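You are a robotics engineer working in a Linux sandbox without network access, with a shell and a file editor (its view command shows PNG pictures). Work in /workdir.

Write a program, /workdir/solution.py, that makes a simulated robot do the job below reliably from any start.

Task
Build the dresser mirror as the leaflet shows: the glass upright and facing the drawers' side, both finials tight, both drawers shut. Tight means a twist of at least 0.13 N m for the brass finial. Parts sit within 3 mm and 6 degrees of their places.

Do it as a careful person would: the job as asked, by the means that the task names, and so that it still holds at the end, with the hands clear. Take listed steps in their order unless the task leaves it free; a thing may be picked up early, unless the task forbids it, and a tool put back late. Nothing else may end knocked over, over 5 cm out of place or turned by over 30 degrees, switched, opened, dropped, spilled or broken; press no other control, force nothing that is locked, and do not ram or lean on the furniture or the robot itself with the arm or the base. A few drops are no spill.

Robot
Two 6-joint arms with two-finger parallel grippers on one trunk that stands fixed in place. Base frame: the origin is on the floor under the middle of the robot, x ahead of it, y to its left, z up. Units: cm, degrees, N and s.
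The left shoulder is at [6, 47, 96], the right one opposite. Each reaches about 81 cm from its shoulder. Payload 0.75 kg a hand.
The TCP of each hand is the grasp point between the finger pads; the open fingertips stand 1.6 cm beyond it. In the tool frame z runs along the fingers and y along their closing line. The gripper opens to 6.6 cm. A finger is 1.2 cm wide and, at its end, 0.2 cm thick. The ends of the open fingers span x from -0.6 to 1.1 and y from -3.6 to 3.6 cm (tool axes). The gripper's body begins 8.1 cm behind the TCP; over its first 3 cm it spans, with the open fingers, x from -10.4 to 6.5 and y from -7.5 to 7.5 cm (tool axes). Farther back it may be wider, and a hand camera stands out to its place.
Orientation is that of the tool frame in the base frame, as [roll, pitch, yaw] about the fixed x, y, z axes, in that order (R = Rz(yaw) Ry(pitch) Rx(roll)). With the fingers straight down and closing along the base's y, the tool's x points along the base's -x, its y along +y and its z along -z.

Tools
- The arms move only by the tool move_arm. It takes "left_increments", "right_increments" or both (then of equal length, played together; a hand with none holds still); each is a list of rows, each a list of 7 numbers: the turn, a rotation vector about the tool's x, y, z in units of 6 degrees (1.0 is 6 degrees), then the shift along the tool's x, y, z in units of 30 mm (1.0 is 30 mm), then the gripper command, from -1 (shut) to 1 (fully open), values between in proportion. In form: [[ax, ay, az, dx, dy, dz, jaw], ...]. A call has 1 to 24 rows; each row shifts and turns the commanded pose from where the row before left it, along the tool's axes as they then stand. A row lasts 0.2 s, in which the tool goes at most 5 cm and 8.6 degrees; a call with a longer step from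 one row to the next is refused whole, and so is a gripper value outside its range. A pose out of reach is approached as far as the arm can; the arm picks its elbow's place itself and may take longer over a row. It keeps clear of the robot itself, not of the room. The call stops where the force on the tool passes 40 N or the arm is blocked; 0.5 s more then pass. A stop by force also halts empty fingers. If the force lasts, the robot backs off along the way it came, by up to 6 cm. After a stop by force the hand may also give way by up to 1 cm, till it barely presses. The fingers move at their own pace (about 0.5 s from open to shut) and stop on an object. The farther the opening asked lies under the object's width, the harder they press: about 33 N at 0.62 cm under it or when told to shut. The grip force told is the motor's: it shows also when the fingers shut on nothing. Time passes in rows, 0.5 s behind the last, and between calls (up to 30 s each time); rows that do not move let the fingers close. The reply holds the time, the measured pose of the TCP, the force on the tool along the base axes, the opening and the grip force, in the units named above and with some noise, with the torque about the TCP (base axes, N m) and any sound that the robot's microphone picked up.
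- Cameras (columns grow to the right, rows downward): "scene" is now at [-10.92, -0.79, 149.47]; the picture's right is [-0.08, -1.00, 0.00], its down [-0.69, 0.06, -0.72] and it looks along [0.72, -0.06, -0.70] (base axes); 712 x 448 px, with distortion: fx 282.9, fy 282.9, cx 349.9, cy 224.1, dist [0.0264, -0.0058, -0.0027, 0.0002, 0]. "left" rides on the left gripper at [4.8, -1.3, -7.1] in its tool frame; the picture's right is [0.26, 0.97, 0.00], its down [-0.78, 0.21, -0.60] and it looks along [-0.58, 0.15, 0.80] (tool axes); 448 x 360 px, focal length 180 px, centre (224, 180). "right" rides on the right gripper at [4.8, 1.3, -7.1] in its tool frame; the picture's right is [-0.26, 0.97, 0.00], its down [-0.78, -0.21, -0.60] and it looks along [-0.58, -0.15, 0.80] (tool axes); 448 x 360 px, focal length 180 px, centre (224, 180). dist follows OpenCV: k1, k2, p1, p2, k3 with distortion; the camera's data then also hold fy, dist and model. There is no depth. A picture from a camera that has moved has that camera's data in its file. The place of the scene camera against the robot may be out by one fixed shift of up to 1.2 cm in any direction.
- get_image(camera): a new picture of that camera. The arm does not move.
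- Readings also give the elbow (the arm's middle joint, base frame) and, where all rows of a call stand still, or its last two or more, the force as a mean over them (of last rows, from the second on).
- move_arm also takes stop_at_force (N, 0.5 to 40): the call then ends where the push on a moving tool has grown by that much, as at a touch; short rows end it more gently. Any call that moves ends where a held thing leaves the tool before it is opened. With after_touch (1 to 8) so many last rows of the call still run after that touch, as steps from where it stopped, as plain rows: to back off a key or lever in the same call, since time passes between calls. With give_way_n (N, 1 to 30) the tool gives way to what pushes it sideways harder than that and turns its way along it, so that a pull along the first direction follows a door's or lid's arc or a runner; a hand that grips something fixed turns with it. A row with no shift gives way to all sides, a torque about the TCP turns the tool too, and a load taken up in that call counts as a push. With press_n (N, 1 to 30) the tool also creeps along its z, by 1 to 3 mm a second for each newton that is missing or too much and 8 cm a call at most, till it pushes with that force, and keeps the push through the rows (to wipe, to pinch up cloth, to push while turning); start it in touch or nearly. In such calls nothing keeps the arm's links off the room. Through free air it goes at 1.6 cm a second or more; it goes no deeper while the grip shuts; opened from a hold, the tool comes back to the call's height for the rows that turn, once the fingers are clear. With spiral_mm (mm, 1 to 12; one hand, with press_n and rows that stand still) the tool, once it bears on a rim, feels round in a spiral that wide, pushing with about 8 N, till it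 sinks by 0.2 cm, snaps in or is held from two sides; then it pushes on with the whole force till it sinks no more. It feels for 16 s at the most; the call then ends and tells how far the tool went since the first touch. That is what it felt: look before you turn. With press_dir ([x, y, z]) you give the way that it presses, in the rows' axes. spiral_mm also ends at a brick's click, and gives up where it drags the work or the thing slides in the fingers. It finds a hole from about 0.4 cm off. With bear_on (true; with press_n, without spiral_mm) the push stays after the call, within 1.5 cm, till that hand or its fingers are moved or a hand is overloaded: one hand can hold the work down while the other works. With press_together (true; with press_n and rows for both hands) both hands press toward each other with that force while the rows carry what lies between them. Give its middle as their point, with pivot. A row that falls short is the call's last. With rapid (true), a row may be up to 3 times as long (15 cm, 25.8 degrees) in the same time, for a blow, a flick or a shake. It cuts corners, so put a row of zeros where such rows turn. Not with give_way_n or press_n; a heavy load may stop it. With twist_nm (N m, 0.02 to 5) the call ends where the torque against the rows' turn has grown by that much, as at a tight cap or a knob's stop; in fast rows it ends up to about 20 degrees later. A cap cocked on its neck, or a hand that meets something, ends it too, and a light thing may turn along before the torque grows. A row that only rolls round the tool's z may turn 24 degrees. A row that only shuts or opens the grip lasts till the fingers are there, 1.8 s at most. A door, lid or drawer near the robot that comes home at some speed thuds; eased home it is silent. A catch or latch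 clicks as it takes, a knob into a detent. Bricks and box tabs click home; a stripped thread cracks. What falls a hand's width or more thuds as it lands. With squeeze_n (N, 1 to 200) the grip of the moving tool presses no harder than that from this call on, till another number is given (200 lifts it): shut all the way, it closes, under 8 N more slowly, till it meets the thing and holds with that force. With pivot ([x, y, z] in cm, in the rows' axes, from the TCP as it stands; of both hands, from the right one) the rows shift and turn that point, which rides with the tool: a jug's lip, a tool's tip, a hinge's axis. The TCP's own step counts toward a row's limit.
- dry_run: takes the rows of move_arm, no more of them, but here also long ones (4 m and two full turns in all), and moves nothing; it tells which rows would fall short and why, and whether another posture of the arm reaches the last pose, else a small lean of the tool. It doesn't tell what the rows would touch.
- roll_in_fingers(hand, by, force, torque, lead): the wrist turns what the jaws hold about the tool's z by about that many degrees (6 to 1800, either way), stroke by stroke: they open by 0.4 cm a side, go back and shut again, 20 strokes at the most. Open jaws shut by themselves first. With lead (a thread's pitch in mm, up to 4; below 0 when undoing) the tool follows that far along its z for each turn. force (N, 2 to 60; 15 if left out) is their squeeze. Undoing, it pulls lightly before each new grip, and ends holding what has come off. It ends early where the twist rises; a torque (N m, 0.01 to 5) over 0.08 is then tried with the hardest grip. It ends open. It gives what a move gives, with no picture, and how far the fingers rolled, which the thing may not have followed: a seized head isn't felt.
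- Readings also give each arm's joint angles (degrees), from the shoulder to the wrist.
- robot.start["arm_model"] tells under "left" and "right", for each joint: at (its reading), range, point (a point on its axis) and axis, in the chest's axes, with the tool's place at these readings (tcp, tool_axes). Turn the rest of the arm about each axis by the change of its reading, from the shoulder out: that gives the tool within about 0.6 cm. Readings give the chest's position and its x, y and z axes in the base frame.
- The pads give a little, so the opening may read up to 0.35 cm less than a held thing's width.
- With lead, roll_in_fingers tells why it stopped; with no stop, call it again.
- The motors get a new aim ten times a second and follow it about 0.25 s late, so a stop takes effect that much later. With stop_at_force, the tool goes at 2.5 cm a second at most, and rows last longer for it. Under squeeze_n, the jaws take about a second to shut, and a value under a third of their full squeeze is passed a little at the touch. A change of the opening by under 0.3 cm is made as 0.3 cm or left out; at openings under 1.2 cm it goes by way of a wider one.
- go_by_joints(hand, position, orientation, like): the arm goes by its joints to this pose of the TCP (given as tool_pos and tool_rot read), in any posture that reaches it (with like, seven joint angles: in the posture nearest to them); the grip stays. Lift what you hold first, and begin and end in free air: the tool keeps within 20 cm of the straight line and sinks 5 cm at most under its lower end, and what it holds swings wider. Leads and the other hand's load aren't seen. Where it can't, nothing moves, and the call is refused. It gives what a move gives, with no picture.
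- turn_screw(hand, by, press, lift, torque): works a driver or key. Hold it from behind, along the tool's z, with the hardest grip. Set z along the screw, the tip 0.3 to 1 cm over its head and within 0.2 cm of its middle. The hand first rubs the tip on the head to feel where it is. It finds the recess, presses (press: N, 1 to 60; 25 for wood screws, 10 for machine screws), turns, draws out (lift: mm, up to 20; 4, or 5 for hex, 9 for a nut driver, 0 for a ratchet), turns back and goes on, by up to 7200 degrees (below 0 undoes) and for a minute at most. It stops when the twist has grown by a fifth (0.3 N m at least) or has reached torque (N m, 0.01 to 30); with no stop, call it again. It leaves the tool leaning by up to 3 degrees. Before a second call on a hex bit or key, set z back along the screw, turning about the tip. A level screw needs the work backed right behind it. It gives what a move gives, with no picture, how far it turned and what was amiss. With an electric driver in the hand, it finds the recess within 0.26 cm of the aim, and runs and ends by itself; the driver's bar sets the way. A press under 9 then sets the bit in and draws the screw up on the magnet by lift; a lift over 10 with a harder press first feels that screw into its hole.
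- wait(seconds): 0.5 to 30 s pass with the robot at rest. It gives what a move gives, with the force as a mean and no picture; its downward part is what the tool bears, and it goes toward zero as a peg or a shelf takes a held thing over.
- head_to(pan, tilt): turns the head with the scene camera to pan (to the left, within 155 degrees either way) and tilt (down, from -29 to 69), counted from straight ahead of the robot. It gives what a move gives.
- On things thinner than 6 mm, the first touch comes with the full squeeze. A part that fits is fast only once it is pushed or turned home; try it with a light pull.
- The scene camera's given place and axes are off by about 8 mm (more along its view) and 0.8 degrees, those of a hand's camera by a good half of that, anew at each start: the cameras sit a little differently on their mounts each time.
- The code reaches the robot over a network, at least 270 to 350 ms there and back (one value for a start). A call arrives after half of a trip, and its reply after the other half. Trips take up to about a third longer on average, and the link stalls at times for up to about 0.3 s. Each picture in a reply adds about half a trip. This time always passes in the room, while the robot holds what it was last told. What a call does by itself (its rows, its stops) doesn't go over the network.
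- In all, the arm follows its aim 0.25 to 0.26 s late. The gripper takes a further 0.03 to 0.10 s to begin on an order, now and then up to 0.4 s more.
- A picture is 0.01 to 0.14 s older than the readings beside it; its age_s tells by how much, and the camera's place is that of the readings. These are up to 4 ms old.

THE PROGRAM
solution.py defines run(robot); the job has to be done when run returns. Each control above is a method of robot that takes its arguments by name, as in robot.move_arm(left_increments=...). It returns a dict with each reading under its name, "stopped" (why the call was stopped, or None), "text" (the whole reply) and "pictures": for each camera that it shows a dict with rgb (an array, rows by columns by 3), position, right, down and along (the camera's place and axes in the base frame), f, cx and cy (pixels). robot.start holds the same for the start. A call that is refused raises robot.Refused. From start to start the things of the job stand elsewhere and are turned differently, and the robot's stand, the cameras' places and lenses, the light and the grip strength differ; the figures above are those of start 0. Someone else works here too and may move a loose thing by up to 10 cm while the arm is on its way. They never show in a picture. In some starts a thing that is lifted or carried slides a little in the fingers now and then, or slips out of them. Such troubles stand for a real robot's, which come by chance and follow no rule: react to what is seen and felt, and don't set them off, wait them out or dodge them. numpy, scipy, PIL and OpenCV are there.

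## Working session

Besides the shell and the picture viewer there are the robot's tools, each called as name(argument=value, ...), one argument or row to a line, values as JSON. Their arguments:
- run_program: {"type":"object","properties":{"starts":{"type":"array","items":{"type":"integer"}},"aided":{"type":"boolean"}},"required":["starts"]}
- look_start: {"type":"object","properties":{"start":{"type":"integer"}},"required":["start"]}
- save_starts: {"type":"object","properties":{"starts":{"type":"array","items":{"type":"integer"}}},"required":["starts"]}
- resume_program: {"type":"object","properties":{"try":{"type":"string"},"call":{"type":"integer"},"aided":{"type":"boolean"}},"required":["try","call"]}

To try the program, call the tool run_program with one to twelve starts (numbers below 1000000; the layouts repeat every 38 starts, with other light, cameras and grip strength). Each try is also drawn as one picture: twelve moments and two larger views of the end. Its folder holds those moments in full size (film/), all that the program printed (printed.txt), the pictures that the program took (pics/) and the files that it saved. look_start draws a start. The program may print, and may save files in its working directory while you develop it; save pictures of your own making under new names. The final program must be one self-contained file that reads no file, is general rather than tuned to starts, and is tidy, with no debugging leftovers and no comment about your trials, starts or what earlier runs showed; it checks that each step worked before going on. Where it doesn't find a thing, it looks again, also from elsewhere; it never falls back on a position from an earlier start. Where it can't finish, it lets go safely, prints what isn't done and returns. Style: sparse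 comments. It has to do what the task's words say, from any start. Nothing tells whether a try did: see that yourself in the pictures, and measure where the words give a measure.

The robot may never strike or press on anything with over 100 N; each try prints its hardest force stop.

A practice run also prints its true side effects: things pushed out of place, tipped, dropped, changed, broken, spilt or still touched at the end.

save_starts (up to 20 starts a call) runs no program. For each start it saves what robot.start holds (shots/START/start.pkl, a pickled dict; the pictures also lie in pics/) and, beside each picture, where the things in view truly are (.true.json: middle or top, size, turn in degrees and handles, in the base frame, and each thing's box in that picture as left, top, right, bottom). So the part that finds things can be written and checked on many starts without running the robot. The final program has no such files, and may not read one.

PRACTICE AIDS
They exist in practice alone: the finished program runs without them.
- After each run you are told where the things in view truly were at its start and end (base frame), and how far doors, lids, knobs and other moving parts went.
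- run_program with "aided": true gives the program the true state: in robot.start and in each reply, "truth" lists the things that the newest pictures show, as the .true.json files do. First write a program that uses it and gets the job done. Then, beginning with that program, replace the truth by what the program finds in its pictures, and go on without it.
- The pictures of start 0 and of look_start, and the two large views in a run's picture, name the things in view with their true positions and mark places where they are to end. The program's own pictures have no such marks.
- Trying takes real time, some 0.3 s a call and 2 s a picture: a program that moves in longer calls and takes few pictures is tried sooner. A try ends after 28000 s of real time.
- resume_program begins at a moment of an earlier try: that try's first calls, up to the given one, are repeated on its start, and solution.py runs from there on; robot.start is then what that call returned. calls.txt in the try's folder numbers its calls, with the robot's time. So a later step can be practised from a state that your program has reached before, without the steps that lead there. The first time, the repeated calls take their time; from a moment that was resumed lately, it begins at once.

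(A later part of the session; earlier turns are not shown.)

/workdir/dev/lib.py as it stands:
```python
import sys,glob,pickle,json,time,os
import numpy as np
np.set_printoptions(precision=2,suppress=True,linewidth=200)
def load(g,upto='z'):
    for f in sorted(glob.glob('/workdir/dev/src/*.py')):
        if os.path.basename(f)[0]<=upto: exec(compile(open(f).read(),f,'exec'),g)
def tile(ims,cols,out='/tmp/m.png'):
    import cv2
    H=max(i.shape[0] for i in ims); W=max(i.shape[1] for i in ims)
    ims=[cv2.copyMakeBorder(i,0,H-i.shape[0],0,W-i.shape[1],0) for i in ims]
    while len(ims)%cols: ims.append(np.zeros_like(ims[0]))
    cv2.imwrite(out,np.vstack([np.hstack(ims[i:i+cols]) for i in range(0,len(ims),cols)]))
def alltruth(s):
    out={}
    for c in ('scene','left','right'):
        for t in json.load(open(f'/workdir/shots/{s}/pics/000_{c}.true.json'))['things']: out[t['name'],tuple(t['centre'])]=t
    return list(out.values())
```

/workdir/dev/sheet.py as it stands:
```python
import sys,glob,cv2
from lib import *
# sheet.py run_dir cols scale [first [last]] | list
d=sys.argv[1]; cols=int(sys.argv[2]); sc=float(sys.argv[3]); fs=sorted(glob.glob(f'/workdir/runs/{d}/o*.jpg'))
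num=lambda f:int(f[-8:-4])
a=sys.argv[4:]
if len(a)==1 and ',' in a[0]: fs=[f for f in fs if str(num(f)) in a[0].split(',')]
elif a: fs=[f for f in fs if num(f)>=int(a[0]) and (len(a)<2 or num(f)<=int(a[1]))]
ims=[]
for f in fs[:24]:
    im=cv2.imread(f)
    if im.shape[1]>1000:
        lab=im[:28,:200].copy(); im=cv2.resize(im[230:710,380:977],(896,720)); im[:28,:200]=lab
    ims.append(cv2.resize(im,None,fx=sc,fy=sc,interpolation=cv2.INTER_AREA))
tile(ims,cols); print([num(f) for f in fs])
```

```bash
cd /workdir/runs/016_start1; cat > /workdir/dev/lg <<'E'
#!/bin/sh
# lg run first last [exclude-regex]
awk -F'[][]' -v a=$2 -v b=$3 '$2>=a && $2<=b' /workdir/runs/$1/log.txt | grep -v "${4:- look \|  mv \|CHECKPOINT}" | cut -c1-${5:-200}
E
chmod +x /workdir/dev/lg; /workdir/dev/lg 016_start1 12 400 " look \|  mv \|CHECKPOINT" 520
```

```text
[13] find plinth True [(296, 0.88), (246, 0.83), (-80, 0.27)] [51.89 -0.53 77.81]  pli err[-0.1 -0.5  0. ] t0 1.5s
[13] find mirror True [(190, 0.94)] [ 58.21 -25.61  81.93]  mir err[-0.3 -0.6 -0.1] t0 0.4s
[13] find upright False [(178, 0.8), (131, 0.92)] [46.81 -0.44 83.29]  0.2s
[13] find upright False [(179, 0.79), (130, 0.92)] [46.81 -0.44 83.29]  0.2s
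[13] find rail True [(176, 0.96), (76, 0.53), (-55, 0.27)] [ 46.19 -34.07  76.63]  rai err[-0.4 -0.5 -0.1] t0 0.7s
[13] find drawer True [(165, 0.92), (164, 0.92), (108, 0.63)] [53.72 20.15 76.65]  dra err[-0.1 -0.6 -0. ] t0 1.0s
[13] find drawer True [(157, 0.91), (84, 0.58), (52, 0.47)] [ 36.79 -11.23  76.65]  dra err[-0.3 -0.4 -0.1] t0 1.2s
[13] find finial True [(13, 0.85), (1, 0.7), (-2, 0.67)] [ 34.08 -26.34  76.04]  fin err[-0.3 -0.4 -0.1] t90 0.8s
[13] find finial True [(5, 0.9), (3, 0.86), (1, 0.75)] [ 35.36 -31.84  76.04]  fin err[-0.5 -0.4 -0.1] t90 0.7s
[13] find upright True [(193, 0.95), (130, 0.92)] [36.4  24.02 76.75]  upr err[-0.1 -0.5 -0.1] t90 0.3s
[13] find upright True [(129, 0.94), (0, 0.92)] [42.41 24.02 76.75]  upr err[-0.1 -0.5 -0.1] t90 0.3s
[13] slide [ 0.06  5.08  0.   -0.  ] [ 0.  -8.5  0.   0. ] ['drawer'] [('right', np.int64(32), 15)]
[13] plan drawer right 0 cost 5.3 take 0.7 spot [ 38.79 -48.97  73.92]
[19] find drawer True [(97, 0.73), (93, 0.98), (70, 0.91)] [ 37.13 -11.62  77.34]  dra err[ 0.  -0.8  0.6] t0 2.5s
[20]   near [0.02 0.02 0.02]
[21]   reached [0.14 0.01 0.09]
[22]   jaw r 0.0 -> 0.3 28.1 F [-1.  -1.3  5.8] [38.79 -9.24 78.56]
[30]   jaw r 2.2 -> 2.18 0.0 F [0.9 0.6 0. ] [ 42.3  -48.21  77.96]
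[33] slide [-0.09  5.08  0.    0.  ] [ 0.  -8.5  0.   0. ] [] [('right', np.int64(32), 15)]
[37]   near [ 0.07 -0.02 -0.06]
[38]   reached [-0.07  0.03  0.01]
[39]   jaw r 0.0 -> 1.66 28.0 F [-12.2  -8.6   2.5] [ 52.56 -10.92  81.58]
[46]   jaw r 2.78 -> 2.74 0.1 F [ 4.4 -0.9 -2.8] [ 38.95 -10.86  81.76]
[50] plan upright left 94 cost 6.7 take 0.7 spot [34.96  9.32 81.72]
[56]   near [ 0.01 -0.09 -0.14]
[57]   reached [ 0.   -0.11  0.02]
[58]   jaw l 0.0 -> 1.92 27.4 F [ 2.6 -3.   5.4] [36.59 22.86 77.88]
[67]   jaw l 4.4 -> 4.44 0.1 F [ 1.1 -1.5  2.5] [37.48  2.32 82.85]
[70] plan upright right 92 cost 1.4 take 1.4 direct
[75]   near [-0.04  0.02  0.01]
[76]   reached [-0.25 -0.22  0.31]
[78]   jaw r 0.0 -> 1.92 27.8 F [ -8.3 -10.   -1. ] [37.77  2.32 83.05]
[90]   lined [[0.1, -0.05, -0.1]]
[93]   lined [[-0.05, 0.09, 0.02]]
[94]   lined [[-0.05, -0.08, 0.01]]
[95]   lined [[0.05, 0.03, -0.08]]
[96]   felt [[-0.03, -0.02, 1.29]]
[98]   misfit [[-0.0, 0.08, 1.26]]
[99]   felt [[-0.24, 0.07, 0.08]]
[101]   misfit [[-0.26, 0.06, 0.08]]
[102]   PULL 0.4 [[-0.27  0.07  0.15]]
[103]   PULL 0.8 [[-0.24  0.08  0.67]]
[104]   PULL 1.2 [[-0.18  0.04  1.06]]
[105]   PULLED [[0.08 0.21 0.98]]
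[106]   felt [[-0.11, 0.25, 0.0]]
[108]   misfit [[-0.25, 0.09, 0.07]]
[109]   jaw r 4.4 -> 4.44 0.0 F [-5.  -5.1  3.2] [40.1   6.72 87.64]
[113]   released [-0.07  0.03  0.03 -0.07  0.2   0.07]
[113] plan upright left 140 cost 1.2 take 1.2 direct
[119]   near [-0.08  0.11  0.08]
[120]   reached [-0.08  0.   -0.01]
[121]   jaw l 0.0 -> 1.92 28.1 F [-4.5  1.1  3.1] [42.93 26.56 77.28]
[132]   lined [[0.04, -0.05, -0.08]]
[135]   lined [[-0.01, 0.1, 0.09]]
[136]   lined [[0.05, 0.08, 0.0]]
[137]   lined [[0.03, 0.05, -0.08]]
[138]   felt [[0.2, -0.02, 1.86]]
[140]   misfit [[0.03, -0.02, 1.84]]
[143]   lined [[0.26, -0.16, -0.3]]
[146]   lined [[0.09, -0.01, 0.12]]
[147]   lined [[0.04, 0.17, 0.02]]
[148]   lined [[-0.08, -0.01, 0.17]]
[149]   lined [[0.01, -0.2, -0.19]]
[150]   lined [[-0.06, 0.17, 0.1]]
[151]   felt [[0.33, 0.0, 1.81]]
[153]   misfit [[0.16, 0.01, 1.84]]
[156]   lined [[0.36, -0.02, -0.09]]
[159]   lined [[-0.2, -0.03, -0.23]]
[160]   lined [[-0.02, 0.04, 0.08]]
[161]   felt [[0.42, -0.04, 1.99]]
[163]   misfit [[0.34, -0.09, 1.97]]
[166]   lined [[-0.02, -0.01, 0.14]]
[169]   lined [[0.03, -0.08, 0.01]]
[170]   lined [[-0.01, 0.14, -0.14]]
[171]   lined [[0.08, -0.14, 0.08]]
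[172]   lined [[-0.08, 0.07, -0.04]]
[173]   lined [[0.01, 0.08, -0.03]]
[174]   felt [[0.14, -0.01, 1.68]]
[176]   misfit [[0.11, 0.04, 1.67]]
[177]   felt [[0.49, 0.09, -0.03]]
[179]   misfit [[0.15, 0.05, -0.03]]
[180]   jaw l 4.4 -> 4.44 0.1 F [ 0.4 -1.3  2.6] [39.49 -9.   91.33]
[184]   released [ 0.12  0.04 -0.03 -0.06  0.27  0.18]
[184] plan mirror right 169 cost 0.0 take 0.0 direct
[189]   near [-0.08 -0.01  0.14]
[190]   reached [-0.14  0.03  0.01]
[191]   jaw r 0.0 -> 1.33 27.8 F [-2.5 -1.1  4.3] [ 58.3  -26.62  88.35]
[205]   lined [[0.07, -0.04, -0.32], [0.07, 0.02, -0.14]]
[208]   lined [[-0.03, 0.15, 0.17], [-0.03, 0.11, 0.21]]
[209]   lined [[-0.03, -0.03, -0.08], [-0.03, 0.01, -0.06]]
[210]   felt [[0.0, -0.06, 7.17], [0.0, -0.05, 7.09]]
[212]   misfit [[0.05, -0.06, 7.15], [0.05, -0.07, 7.16]]
[213]   felt [[-0.09, -0.01, 0.06], [-0.09, 0.01, 0.01]]
[215]   misfit [[-0.15, 0.03, 0.12], [-0.15, 0.02, 0.02]]
[216]   jaw r 3.68 -> 3.66 0.0 F [2.2 1.1 2.7] [39.85 -1.34 95.74]
[220]   released [-0.17  0.11  0.18 -0.09  0.84  0.28]
[220] plan rail right 6 cost 0.0 take 0.0 direct
[225]   near [-0.06  0.04 -0.09]
[226]   reached [ 0.01  0.02 -0.05]
[227]   jaw r 0.0 -> 1.11 27.8 F [ 2.7 -1.6  5.6] [ 46.35 -34.99  77.95]
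[238]   lined [[-0.06, -0.04, -0.02], [-0.06, -0.05, -0.07]]
[241]   lined [[-0.04, -0.01, -0.19], [-0.04, -0.03, -0.04]]
[242]   felt [[-0.01, 0.07, 1.7], [-0.01, 0.03, 1.66]]
[244]   misfit [[-0.04, 0.05, 1.69], [-0.04, -0.0, 1.66]]
[245]   felt [[-0.3, 0.23, 0.32], [-0.3, 0.15, -0.03]]
[247]   misfit [[-0.18, 0.21, 0.19], [-0.18, 0.03, 0.09]]
[248]   jaw r 3.56 -> 3.59 0.1 F [-3.  -3.5 -1.3] [ 40.04  -1.09 100.33]
[252]   released [-0.06  0.28  0.08  0.02  0.63  0.07]
[252] plan finial right 11 cost 0.8 take 0.8 direct
[259]   near [ 0.04  0.01 -0.07]
[260]   reached [ 0.11 -0.09  0.05]
[261]   jaw r 0.0 -> 2.26 28.1 F [-0.5 -0.8  6.5] [ 34.64 -26.27  77.07]
[265] move_arm  | stopped in row 6 (right hand): the held thing left the tool; the commanded pose is now the measured one 
[265] TROUBLE the right arm was stopped in row 6 (right hand): the held thing left the tool
[266]   jaw r 4.6 -> 4.55 0.1 F [-0.7 -0.5  0.1] [ 32.35 -22.97  90.65]
[271] find finial True [(32, 0.86), (31, 0.85), (31, 0.91)] [ 27.95 -27.94  75.86]  fin err[-0.3 -0.5  0.7] t90 1.2s
[271] plan finial right 10 cost 0.6 take 0.6 direct
[276]   near [-0.04  0.01 -0.08]
[277]   reached [-0.09  0.19  0.13]
[278]   jaw r 0.0 -> 2.26 28.3 F [-1.6  0.   7.3] [ 35.4  -31.84  77.03]
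[289]   lined [[-0.08, 0.07, -0.09]]
[292]   lined [[0.09, -0.03, -0.07]]
[293]   lined [[0.05, -0.02, -0.02]]
[294]   felt [[-0.01, 0.05, 0.64]]
[296]   misfit [[0.04, 0.06, 0.64]]
[297]   felt [[0.02, 0.07, 0.63]]
[299]   misfit [[0.05, 0.05, 0.64]]
[300]   jaw r 4.6 -> 4.59 0.1 F [-3.1 -1.4  3. ] [ 39.99 -10.43 100.41]
[304]   released [-0.08  0.11  0.65 -0.12  0.03 -0.43]
[305] tighten (np.int64(0), np.int64(5)) 0.00641462554321043
[310]   near [ 0.06  0.   -0.04]
[311]   reached [-0.03 -0.    0.13]
[312] roll_in_fingers {'hand': 'right', 'by': 1800, 'force': 15, 'torque': 0.2, 'lead': 1.5} | fingers rolled: 153.0 strokes: 5 ['stopped', 'text', 'clock', 'head pan, tilt', 'fingers rolled', 'strokes', 'truth', 'pictures']
[314]   rolled [-0.04  0.16  0.71  0.05 -0.65 -0.6 ] [39.59 -9.1  96.62] 6.59
[315] roll_in_fingers {'hand': 'right', 'by': 1800, 'force': 15, 'torque': 0.2, 'lead': 1.5} | fingers rolled: 0.0 strokes: 0 stopped: the grip shut on nothing ['stopped', 'text', 'clock', 'head pan, tilt', 'fingers rolled', 'strokes', 'truth', 'pictures']
[317]   rolled [ 0.07  0.27  0.65 -0.67  0.56  0.82] [39.72 -9.25 96.63] 2.33
[318] roll_in_fingers {'hand': 'right', 'by': 1800, 'force': 15, 'torque': 0.2, 'lead': 1.5} | fingers rolled: 30.0 strokes: 2 stopped: the twist at the wrist rose to the torque asked for ['stopped', 'text', 'clock', 'head pan, tilt', 'fingers rolled', 'strokes', 'truth', 'pictures']
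[320]   rolled [-0.03  0.17  0.71 -0.19 -0.83  0.91] [39.91 -9.1  97.07] 6.59
[321]   jaw r 4.8 -> 4.81 0.0 F [ 1.   1.3 -0.3] [39.93 -9.12 97.08]
[322]   anchor moved [ 0.01  0.    0.17 -0.   -0.   -0.01] [-1.8 -2.1  0.3]
[324] plan finial right 4 cost 2.2 take 0.8 direct
[328]   near [0.03 0.01 0.07]
[329]   reached [ 0.01 -0.01 -0.01]
[330]   jaw r 0.0 -> 2.41 27.8 F [-5.1 -1.7  5.3] [ 28.2  -29.2   76.65]
[341]   lined [[-0.33, -0.1, 0.21]]
[342] move_arm  | heard: thud stopped in row 9 (right hand): the held thing left the tool; the commanded pose is now the measured one 
[342] TROUBLE the right arm was stopped in row 9 (right hand): the held thing left the tool
[343]   jaw r 4.6 -> 4.55 0.0 F [-5.8 -8.9 -4.9] [ 39.57   7.06 104.28]
[349] find finial True [(25, 0.93), (22, 0.95), (12, 0.65)] [58.04  4.19 76.06]  fin err[ 0.  -0.7 -0. ] t90 1.3s
[349] noplan finial [58.04  4.19 76.06] take inf give 0.0
[349] TROUBLE no grasp brings the finial to its place
[349] noplan finial [58.04  4.19 76.06] take inf give 0.0
[349] TROUBLE no grasp brings the finial to its place
[351] cpu 98.451047328
```

View /workdir/runs/016_start1/film.png

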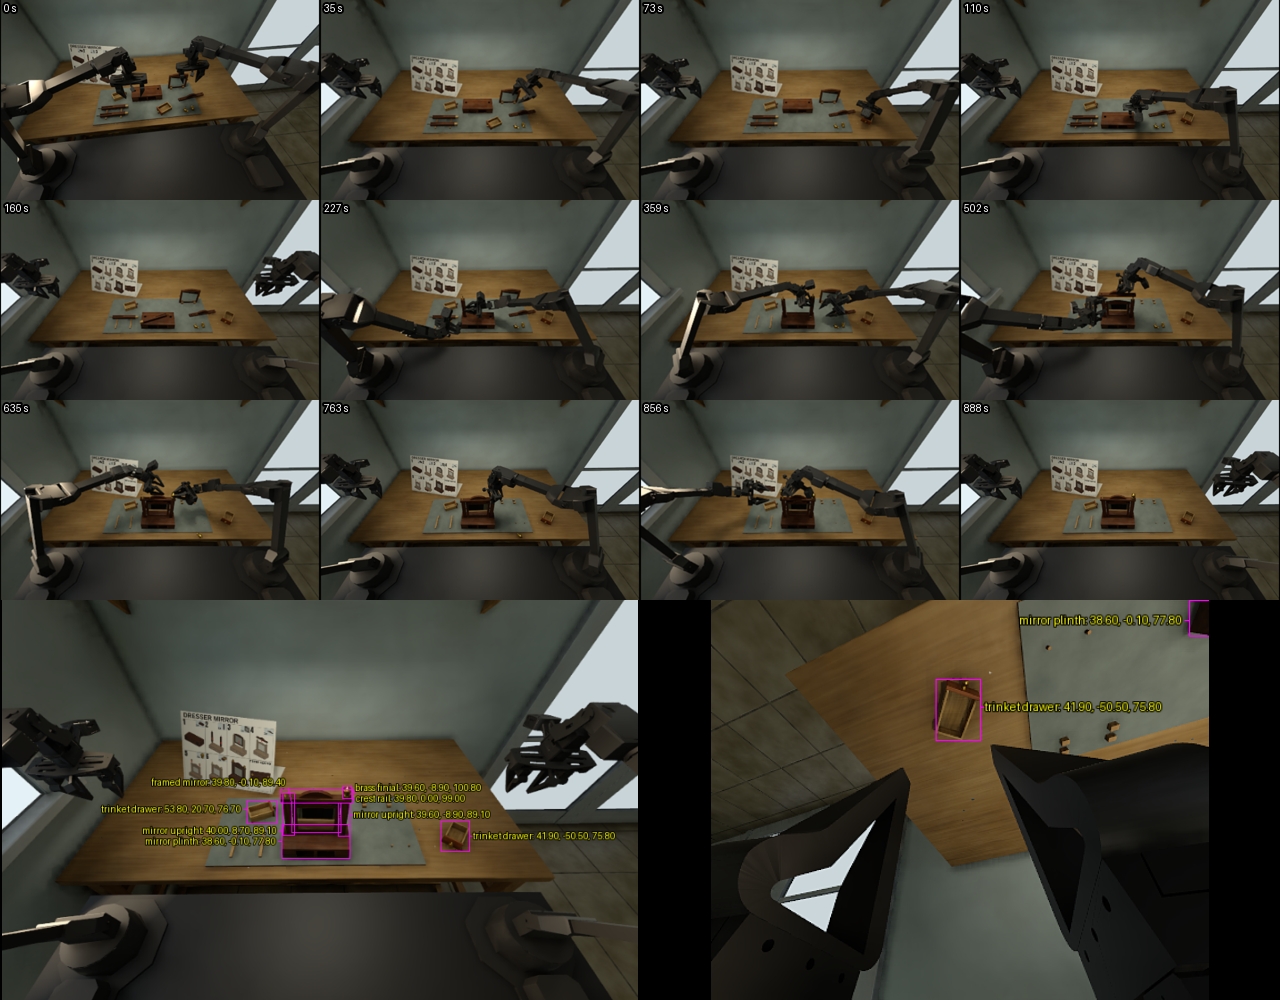

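```bash
cd /workdir/dev; ./lg 016_start26 100 483 " look \|  mv \|CHECKPOINT\|jaw\|near\|reached" 120 | awk '{printf "%s; ", $0} NR%4==0{print ""}' | sed 's/   */ /g'
```

```text
[111] plan upright right 92 cost 1.4 take 1.4 direct; [119] anchor moved [0.03 0.04 0.23 0.01 0. 0.03] [-7.2 -8.3 -2.1]; [130] lined [[-0.09, 0.04, 0.0]]; [133] lined [[0.03, -0.07, -0.11]]; 
[134] lined [[0.01, -0.12, -0.04]]; [135] lined [[0.0, 0.06, 0.02]]; [136] felt [[-0.04, 0.11, 1.58]]; [138] misfit [[0.02, 0.08, 1.54]]; 
[139] felt [[-0.21, 0.17, 0.13]]; [141] misfit [[-0.2, 0.07, 0.08]]; [142] PULL 0.4 [[-0.19 0.1 0.1 ]]; [143] PULL 0.8 [[-0.08 0.08 0.59]]; 
[144] PULL 1.2 [[-0.02 0.05 0.66]]; [145] PULLED [[0.07 0.08 0.65]]; [146] felt [[-0.19, 0.21, 0.1]]; [148] misfit [[-0.03, 0.07, 0.08]]; 
[149] ANCHOR REFUSED; [152] released [-0.11 0.07 0.09 -0.15 0.3 -1.77]; [152] plan upright left 140 cost 1.2 take 1.1 direct; [173] lined [[0.22, -0.21, -0.12]]; 
[176] lined [[-0.01, -0.05, -0.01]]; [177] felt [[0.31, 0.14, 1.85]]; [179] misfit [[0.8, -0.11, 1.92]]; [182] lined [[-0.6, 0.36, -0.08]]; 
[185] lined [[0.0, -0.12, 0.11]]; [186] lined [[-0.04, -0.05, -0.05]]; [187] felt [[0.36, 0.13, 1.78]]; [189] misfit [[0.74, -0.1, 2.15]]; 
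[192] lined [[-0.57, 0.19, -0.32]]; [195] lined [[-0.04, -0.03, -0.04]]; [196] felt [[0.25, 0.1, 1.8]]; [198] misfit [[0.74, -0.12, 2.15]]; 
[201] lined [[-0.69, 0.2, -0.25]]; [204] lined [[0.0, -0.02, -0.03]]; [205] felt [[0.09, 0.09, 1.81]]; [207] misfit [[0.55, -0.16, 1.95]]; 
[210] lined [[-0.69, 0.34, -0.13]]; [213] lined [[-0.05, 0.0, -0.02]]; [214] felt [[0.26, 0.28, 1.78]]; [216] misfit [[0.69, 0.05, 2.26]]; 
[219] lined [[-0.46, 0.22, -0.35]]; [222] lined [[-0.06, -0.07, -0.15]]; [223] lined [[0.03, -0.07, -0.02]]; [224] lined [[-0.01, 0.06, 0.05]]; 
[225] felt [[0.29, 0.18, 1.71]]; [227] misfit [[0.59, 0.01, 1.97]]; [227] TROUBLE the upright does not go into its place; [236] plan upright left 140 cost 2.2 take 2.2 direct; 
[244] anchor moved [ 0.01 0.03 -0.02 0.58 0.05 -0.23] [-1.5 1.5 0.3]; [254] lined [[-0.05, 0.03, 0.04]]; [257] lined [[-0.03, 0.04, 0.01]]; [258] felt [[-0.03, 0.1, 1.29]]; 
[260] misfit [[-0.06, 0.03, 1.17]]; [261] felt [[0.31, 0.17, -0.0]]; [263] misfit [[0.27, 0.04, 0.15]]; [268] released [ 0.03 0.04 0.03 -0.31 0.06 0.54]; 
[268] plan mirror right 326 cost 0.9 take 0.7 direct; [288] lined [[0.04, 0.05, -0.09], [0.04, 0.07, -0.06]]; [291] lined [[-0.05, -0.04, -0.07], [-0.05, -0.05, -0.07]]; [292] felt [[0.02, 0.09, 7.09], [0.02, 0.05, 7.08]]; 
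[294] misfit [[0.13, 0.05, 7.05], [0.13, 0.02, 7.15]]; [295] felt [[0.1, 0.32, 0.24], [0.1, 0.18, 0.15]]; [297] misfit [[0.28, -0.09, 0.27], [0.28, 0.01, 0.19]]; [302] released [-0.2 0.3 0.04 0.85 0.88 -0.3 ]; 
[302] plan rail right 33 cost 0.0 take 0.0 direct; [319] lined [[-0.08, -0.08, -0.12], [-0.07, -0.07, -0.19]]; [322] lined [[-0.11, 0.04, -0.04], [-0.11, -0.04, -0.07]]; [323] lined [[0.06, -0.01, 0.06], [0.06, 0.0, 0.09]]; 
[324] felt [[-0.04, 0.04, 2.2], [-0.04, 0.11, 2.49]]; [326] misfit [[-0.07, 0.02, 2.07], [-0.06, 0.11, 2.6]]; [329] lined [[-0.18, -0.31, -0.02], [-0.17, 0.15, -0.03]]; [332] lined [[-0.12, -0.15, -0.1], [-0.12, -0.04, -0.03]]; 
[333] lined [[0.02, -0.02, -0.02], [0.02, -0.09, -0.09]]; [334] lined [[-0.02, -0.03, 0.01], [-0.02, 0.04, 0.06]]; [335] felt [[-0.01, 0.02, 2.47], [-0.01, -0.05, 2.73]]; [337] misfit [[-0.07, -0.06, 2.55], [-0.07, -0.03, 2.61]]; 
[340] lined [[-0.07, 0.03, 0.11], [-0.07, 0.01, 0.06]]; [343] lined [[0.01, -0.12, -0.02], [0.01, -0.1, 0.06]]; [344] lined [[0.1, 0.03, 0.14], [0.1, 0.04, 0.12]]; [345] lined [[-0.08, -0.06, -0.21], [-0.08, 0.04, -0.17]]; 
[346] lined [[0.01, 0.12, 0.1], [0.01, -0.01, 0.03]]; [347] lined [[0.04, -0.08, 0.02], [0.04, 0.03, 0.11]]; [348] felt [[0.06, 0.07, 2.48], [0.06, 0.07, 2.69]]; [350] misfit [[0.02, 0.01, 2.52], [0.02, 0.06, 2.62]]; 
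[353] lined [[-0.06, 0.05, -0.07], [-0.06, 0.0, -0.09]]; [356] lined [[0.03, -0.06, -0.06], [0.03, 0.09, -0.06]]; [357] lined [[0.0, -0.02, 0.1], [0.0, -0.01, 0.1]]; [358] felt [[-0.19, 0.1, 2.45], [-0.19, 0.01, 2.66]]; 
[360] misfit [[-0.17, 0.06, 2.48], [-0.17, 0.0, 2.6]]; [363] lined [[-0.01, 0.02, 0.05], [-0.01, -0.04, 0.02]]; [366] lined [[-0.06, 0.08, 0.01], [-0.05, 0.04, -0.01]]; [367] lined [[-0.0, -0.16, 0.04], [-0.0, -0.01, 0.07]]; 
[368] lined [[-0.0, 0.09, 0.02], [-0.0, 0.04, -0.03]]; [369] lined [[-0.01, -0.03, -0.06], [-0.01, -0.04, 0.02]]; [370] felt [[0.02, 0.16, 2.49], [0.02, 0.19, 2.6]]; [372] misfit [[-0.03, 0.14, 2.48], [-0.03, 0.17, 2.59]]; 
[375] lined [[-0.03, -0.02, 0.05], [-0.03, 0.03, -0.09]]; [378] lined [[-0.02, 0.01, -0.03], [-0.02, -0.06, 0.02]]; [379] felt [[0.04, -0.13, 2.45], [0.04, -0.0, 2.68]]; [381] misfit [[0.0, -0.13, 2.49], [-0.0, 0.02, 2.59]]; 
[381] TROUBLE the rail does not go into its place; [389] plan rail right 33 cost 0.0 take 0.0 direct; [408] lined [[-0.01, 0.11, 0.03], [-0.01, 0.11, 0.01]]; [411] lined [[0.05, -0.11, -0.15], [0.05, -0.01, -0.16]]; 
[412] lined [[-0.01, 0.08, -0.12], [-0.0, -0.02, -0.18]]; [413] felt [[0.03, -0.03, 2.42], [0.03, 0.1, 2.67]]; [415] misfit [[0.02, -0.02, 2.46], [0.02, 0.1, 2.56]]; [418] lined [[-0.07, -0.07, 0.03], [-0.07, 0.01, 0.06]]; 
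[421] lined [[0.08, -0.01, -0.03], [0.08, -0.01, -0.04]]; [422] felt [[0.04, 0.02, 2.41], [0.04, 0.08, 2.59]]; [424] misfit [[0.03, 0.02, 2.46], [0.03, 0.1, 2.56]]; [427] lined [[-0.01, 0.04, 0.02], [-0.01, 0.02, -0.07]]; 
[430] lined [[0.05, -0.08, 0.01], [0.05, -0.03, -0.05]]; [431] lined [[-0.01, -0.02, 0.02], [-0.02, 0.06, 0.02]]; [432] felt [[0.05, 0.01, 2.39], [0.05, -0.01, 2.63]]; [434] misfit [[0.03, 0.02, 2.46], [0.03, -0.01, 2.56]]; 
[437] lined [[-0.01, 0.07, 0.08], [-0.01, 0.02, 0.07]]; [440] lined [[-0.04, 0.02, 0.03], [-0.04, -0.0, 0.06]]; [441] felt [[-0.17, -0.02, 2.34], [-0.17, 0.03, 2.63]]; [443] misfit [[-0.16, -0.01, 2.45], [-0.16, 0.0, 2.54]]; 
[446] lined [[0.03, -0.07, -0.16], [0.03, -0.07, -0.27]]; [449] lined [[-0.09, -0.04, -0.07], [-0.09, 0.11, -0.01]]; [450] lined [[0.0, 0.01, 0.19], [0.0, 0.01, 0.23]]; [451] felt [[-0.05, 0.15, 2.41], [-0.05, 0.24, 2.65]]; 
[453] misfit [[-0.04, 0.13, 2.46], [-0.04, 0.23, 2.55]]; [456] lined [[0.04, -0.01, -0.17], [0.04, 0.03, -0.21]]; [459] lined [[-0.03, -0.01, -0.04], [-0.03, 0.02, -0.05]]; [460] felt [[-0.09, -0.08, 2.48], [-0.08, -0.22, 2.67]]; 
[462] misfit [[-0.09, -0.08, 2.47], [-0.09, -0.19, 2.55]]; [462] TROUBLE the rail does not go into its place; [471] plan rail right 6 cost 0.0 take 0.0 direct; [480] move_arm | stopped in row 6 (right hand): the held thing left the tool; the commanded pose is now the measured on; 
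[480] TROUBLE the right arm was stopped in row 6 (right hand): the held thing left the tool; [482] Traceback (most recent call last):; [482] cpu 111.302761457; 
```

```bash
cd /workdir/dev; python3 sheet.py 016_start1 3 0.5 264,291,292,298,309,313,327,333,341
```

```text
[264, 291, 292, 298, 313, 333, 341]
```

View /tmp/m.png

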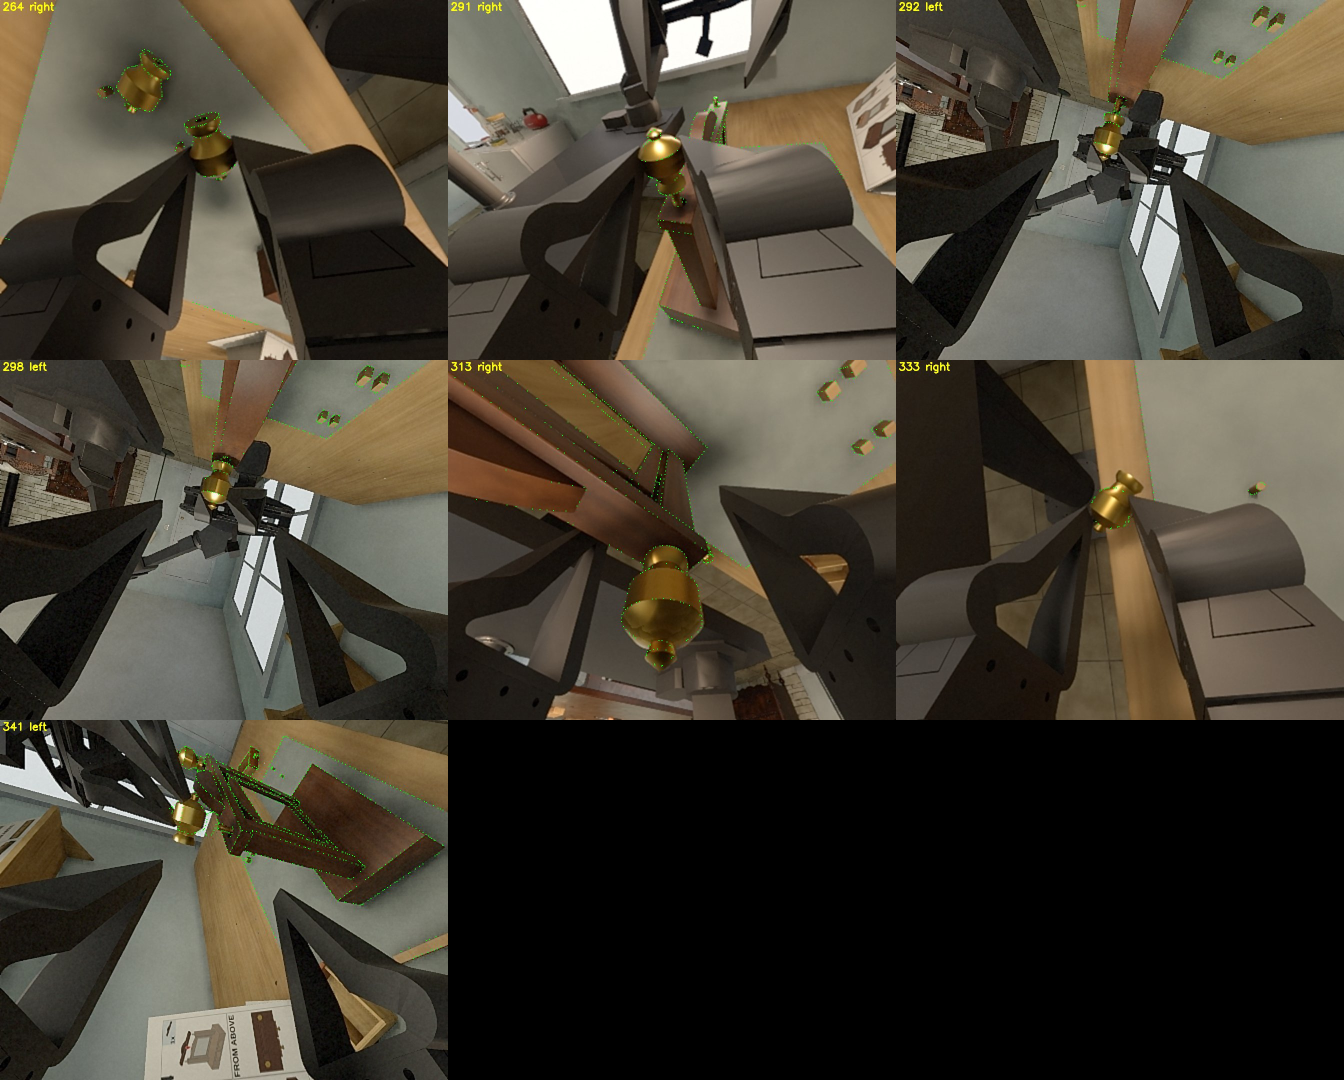

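```bash
cd /workdir/dev; ls -la . src; wc -l src/*; cat mk.sh res.sh; cat hooks.py ex10.py
```

```text
.:
total 132
drwxr-xr-x 3 agent agent 4096 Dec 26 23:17 .
drwxr-xr-x 8 agent agent 4096 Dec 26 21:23 ..
-rw-r--r-- 1 agent agent 4607 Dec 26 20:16 base0.py
-rw-r--r-- 1 agent agent 2075 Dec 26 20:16 ex1.py
-rw-r--r-- 1 agent agent  798 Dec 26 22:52 ex10.py
-rw-r--r-- 1 agent agent 1948 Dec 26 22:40 ex11.py
-rw-r--r-- 1 agent agent 2857 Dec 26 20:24 ex2.py
-rw-r--r-- 1 agent agent 1121 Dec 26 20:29 ex3.py
-rw-r--r-- 1 agent agent 1696 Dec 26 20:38 ex4.py
-rw-r--r-- 1 agent agent 2959 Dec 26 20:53 ex5.py
-rw-r--r-- 1 agent agent  297 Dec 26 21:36 ex6.py
-rw-r--r-- 1 agent agent 1045 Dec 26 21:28 ex7.py
-rw-r--r-- 1 agent agent 1177 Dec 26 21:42 ex8.py
-rw-r--r-- 1 agent agent  668 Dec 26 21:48 ex9.py
-rw-r--r-- 1 agent agent 6029 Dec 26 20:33 fitdev.py
-rw-r--r-- 1 agent agent  236 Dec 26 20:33 fpar.json
-rw-r--r-- 1 agent agent 6359 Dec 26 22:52 hooks.py
-rw-r--r-- 1 agent agent 1265 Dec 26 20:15 kin.py
-rwxr-xr-x 1 agent agent  181 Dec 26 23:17 lg
-rw-r--r-- 1 agent agent  846 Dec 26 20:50 lib.py
-rwxr-xr-x 1 agent agent  129 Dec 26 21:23 mk.sh
-rw-r--r-- 1 agent agent  886 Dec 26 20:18 mont.py
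-rw-r--r-- 1 agent agent 3776 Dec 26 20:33 mounts.npy
-rw-r--r-- 1 agent agent  849 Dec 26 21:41 off.py
-rw-r--r-- 1 agent agent 1912 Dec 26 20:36 par.json
-rw-r--r-- 1 agent agent 4439 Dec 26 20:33 par.py
-rwxr-xr-x 1 agent agent  470 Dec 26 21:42 res.sh
-rw-r--r-- 1 agent agent  698 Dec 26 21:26 sheet.py
drwxr-xr-x 2 agent agent 4096 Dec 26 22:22 src

src:
total 132
drwxr-xr-x 2 agent agent  4096 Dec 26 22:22 .
drwxr-xr-x 3 agent agent  4096 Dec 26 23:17 ..
-rw-r--r-- 1 agent agent  3146 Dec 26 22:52 a_geometry.py
-rw-r--r-- 1 agent agent  4537 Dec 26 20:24 b_solids.py
-rw-r--r-- 1 agent agent  3574 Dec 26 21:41 c_parts.py
-rw-r--r-- 1 agent agent  3422 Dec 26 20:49 d_robot.py
-rw-r--r-- 1 agent agent  7413 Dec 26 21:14 e_vision.py
-rw-r--r-- 1 agent agent  8314 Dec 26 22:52 f_belief.py
-rw-r--r-- 1 agent agent  7712 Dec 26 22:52 g_arm.py
-rw-r--r-- 1 agent agent  6875 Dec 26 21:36 h_space.py
-rw-r--r-- 1 agent agent  7323 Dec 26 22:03 i_world.py
-rw-r--r-- 1 agent agent  9792 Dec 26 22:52 j_find.py
-rw-r--r-- 1 agent agent  8565 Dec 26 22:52 k_grasp.py
-rw-r--r-- 1 agent agent  8836 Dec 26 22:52 m_skills.py
-rw-r--r-- 1 agent agent  4843 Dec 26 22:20 n_plinth.py
-rw-r--r-- 1 agent agent 14902 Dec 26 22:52 p_build.py
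  129 src/a_geometry.py
   99 src/b_solids.py
   80 src/c_parts.py
   70 src/d_robot.py
  132 src/e_vision.py
  201 src/f_belief.py
  142 src/g_arm.py
  140 src/h_space.py
  160 src/i_world.py
  194 src/j_find.py
  147 src/k_grasp.py
  190 src/m_skills.py
   86 src/n_plinth.py
  295 src/p_build.py
 2065 total
#!/bin/sh
cd /workdir/dev; cat src/*.py hooks.py "$@" > ../solution.py; python3 -m py_compile ../solution.py && echo built; date
#!/bin/sh
# res.sh run n ex.py : build with that checkpoint embedded
cd /workdir/dev
python3 - "$1" "$2" > /tmp/state.py <<'P'
import sys,base64,zlib
b=open(f'/workdir/runs/{sys.argv[1]}/ck{int(sys.argv[2]):04d}.pkl','rb').read()
print("import base64,zlib\nSTATE=pickle.loads(zlib.decompress(base64.b64decode(%r)))"%base64.b64encode(zlib.compress(b)))
P
cat src/*.py hooks.py /tmp/state.py "$3" > ../solution.py; python3 -m py_compile ../solution.py && echo built; date
# ---- dev only
import pickle, time, traceback, os
np.set_printoptions(precision=2,suppress=True,linewidth=200)
LOG=open('log.txt','w'); DEV=dict(calls=0,pics=0,truth=None,t0=time.process_time())
def say(*a): print(f"[{DEV['calls']}]",*a,file=LOG,flush=True)
def deg6(d): return np.round(d/[1,1,1,DEG,DEG,DEG],2)
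def truth_items(tr):
    out=[]; by=[t for t in tr if 'board' in t['name']]; byaw=by[0]['yaw']*DEG
    for t in tr:
        n=t['name'].split()[-1]; c=np.array(t['centre'],float); B=pose(rot(Z*t['yaw']*DEG),[c[0],c[1],74.9])
        if n in('plinth','rail','mirror','board'): out.append((n,B))
        if n=='drawer' and t['tilt']==0: out.append((n,B@shift(0,-3.25,0)))
        if n=='upright': out.append((n,pose(frame(rot(Z*byaw)@-X,Z),c)@shift(z=-8.45)))
    return out
_call=World.call
def call(self,name,**a):
    r=_call(self,name,**a); DEV['calls']+=1; DEV['reply']=r
    if 'truth' in r and name=='get_image': DEV['truth']=r['truth']
    opts={k:v for k,v in a.items() if 'increments' not in k}
    if name!='get_image':
        t=' '.join(l for l in r['text'].split('\n') if not l.startswith(('left_','right_','chest','head pan','clock','hardest','stops so')) and 'joints allow' not in l)
        if t.strip() or name=='roll_in_fingers': say(name,opts if name=='roll_in_fingers' else '','|',t[:600],[k for k in r if not k.startswith(('left','right','chest'))] if name=='roll_in_fingers' else '')
    return r
World.call=call
def overlay(w,pic,tag=''):
    im=cv2.resize((255*(pic.rgb[...,::-1]/255.)**.7).astype(np.uint8),None,fx=2,fy=2,interpolation=cv2.INTER_CUBIC)
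    frames,items=w.placed(); C=pic.camera.pose()
    for k,f in enumerate(frames):
        if isinstance(f,Part):
            o=Outline(pic,C,items,k)
            if len(o.points):
                for u,v in pic.project(C,apply(f.pose(),o.points))[::2]: im[max(int(2*v+.5),0):int(2*v+2.5),max(int(2*u+.5),0):int(2*u+2.5)]=(0,255,0)
    cv2.putText(im,f"{DEV['calls']} {tag}",(5,20),0,.7,(0,255,255),2)
    cv2.imwrite(f"o{DEV['calls']:04d}.jpg",im,[1,85])
def versus_truth(w,parts):
    out=''
    if DEV['truth']:
        for p in parts:
            cs=[t for t in DEV['truth'] if t['name'].split()[-1]==p.kind]
            if cs and p.known:
                m=p.middle(); t=min(cs,key=lambda t:norm(m-t['centre'])); out+=f" {p.kind[:3]} err{np.round(m-t['centre'],1)} t{t['tilt']}"
    return out
_absorb=World.absorb
def absorb(self,pic):
    before=pickle.dumps(state_of(self)); r=_absorb(self,pic)
    if self.robot and hasattr(self.robot,'move_arm'):
        pickle.dump(dict(before=before,after=pickle.dumps(state_of(self)),png=cv2.imencode('.png',pic.rgb)[1],f=pic.f,centre=pic.centre,told=pic.told,camera=self.belief.nodes.index(pic.camera),truth=DEV['truth'],
            support={self.belief.nodes.index(k):tuple(v) for k,v in r.items()}),open(f"l{DEV['calls']:04d}.pkl",'wb'))
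    else: return r
    who=[a.name for a in self.arms if a.camera is pic.camera] or ['head']
    say('look',who[0],' '.join(f"{p.kind[:3]}:{s.share:.2f}/{s.amount:.0f}" for p,s in r.items() if s.amount),versus_truth(self,[a.held for a in self.arms if a.held]+[self.plinth]))
    overlay(self,pic,who[0]); return r
World.absorb=absorb
_find=find
def find(w,part,pictures,near=None,share=0.68):
    t=time.process_time(); r=_find(w,part,pictures,near,share)
    say('find',part.kind,r,[(round(t[0]),round(float(t[1]),2)) for t in w.trials[:3]],part.middle(),versus_truth(w,[part]),'%.1fs'%(time.process_time()-t)); return r
def checkpoint(w,name):
    pickle.dump(state_of(w),open(f"ck{DEV['calls']:04d}.pkl",'wb')); say('CHECKPOINT',name)
def state_of(w):
    return dict(P=w.belief.P,means=[n.mean for n in w.belief.nodes],parents=[w.belief.nodes.index(n.parent) if getattr(n,'parent',None) else None for n in w.belief.nodes],
      parts=[{k:v for k,v in vars(p).items() if k not in('belief','parent','mean','slot','shape','boxes')} for p in [w.board]+w.parts],
      arms=[dict(aim=a.aim,lead=a.lead,trim=a.trim,jaw=a.jaw,adrift=a.adrift,opening=a.opening,read=a.joints.read,held=w.parts.index(a.held) if a.held else None,grasp=tuple(a.grasp) if a.grasp else None) for a in w.arms],
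      head_told=w.head_told,white={w.belief.nodes.index(k):v for k,v in w.white.items()},calls=DEV['calls'])
def restore(cls,robot,state):
    class Dummy: start=None
    keep=Arm.take_reading; Arm.take_reading=lambda s,r:None; w=cls(robot); Arm.take_reading=keep
    w.belief.P=state['P']
    for n,m,p in zip(w.belief.nodes,state['means'],state['parents']):
        n.mean=m
        if isinstance(n,Frame): n.parent=None if p is None else w.belief.nodes[p]
    for p,d in zip([w.board]+w.parts,state['parts']): vars(p).update(d)
    for a,d in zip(w.arms,state['arms']):
        a.aim,a.lead,a.trim,a.jaw,a.opening,a.joints.read=d['aim'],d['lead'],d['trim'],d['jaw'],d['opening'],d['read']
        a.adrift=True; a.held=None if d['held'] is None else w.parts[d['held']]; a.grasp=Grasp(*d['grasp']) if d['grasp'] else None
    w.head_told=state['head_told']; w.white={w.belief.nodes[k]:v for k,v in state['white'].items()}; DEV['calls']=state['calls']
    return w
_follow=Arm.follow
def follow(self,path,keep_lead=False):
    r=_follow(self,path,keep_lead); G=forward(self.side,np.asarray(path)[-1])
    say('  mv',self.name[0],len(path),'at',np.round(self.pose()[:3,3],1),'miss',deg6(gap(G,self.pose())),'F',self.force,'w',self.opening); return r
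Arm.follow=follow
_set_jaw=Arm.set_jaw
def set_jaw(self,o,**k):
    r=_set_jaw(self,o,**k); say('  jaw',self.name[0],round(float(o),2),'->',self.opening,self.squeeze,'F',self.force,self.pose()[:3,3]); return r
Arm.set_jaw=set_jaw
_anchor=Arm.anchor
def anchor(self):
    T=self.pose(); n=DEV['calls']; _anchor(self); d=deg6(gap(T,self.pose()))
    if n==DEV['calls']: say('  ANCHOR REFUSED')
    elif np.abs(d[:3]).max()>.15 or np.abs(d[3:]).max()>.5: say('  anchor moved',d,self.force)
Arm.anchor=anchor
def experiment(w,arm,part): pass
def guarded(robot,job):
    w=restore(Builder,robot,STATE) if 'STATE' in globals() else Builder(robot)
    if 'STATE' in globals():
        for a in w.arms:
            for s,f in a.fingers.items(): f.mean=shift(y=s*a.opening/2)
    try: job(w)
    except Exception:
        say(traceback.format_exc()); print(traceback.format_exc()[-200:])
    checkpoint(w,'end'); say('cpu',time.process_time()-DEV['t0'])
def experiment(w,arm,part):
    if part.kind=='upright' and not any(p.fitted for p in w.parts):
        T=arm.pose()
        for h in (.4,.8,1.2):
            arm.follow(arm.line(shift(z=h)@T,.3)); say('  PULL',h,np.round(w.misfit(part),2))
        w.unsettle(part,1); w.unsettle(w.plinth,.3); w.look(w.other(arm)); say('  PULLED',np.round(w.misfit(part),2))
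        r=w.misfit(part).mean(0); w.advance(arm,r,r*(1,1,0)-Z*.8,.4)
def job(w):
    if not w.board.known: w.find_board()
    troubles=0
    while troubles<4:
        try:
            w.regain(); checkpoint(w,'step')
            if not w.step(): break
        except Trouble as e:
            troubles+=1; say('TROUBLE',e); print(DEV['calls'],str(e)[:70])
    for a in w.arms: w.withdraw(a)
    w.look()
def run(robot): guarded(robot,job)
```

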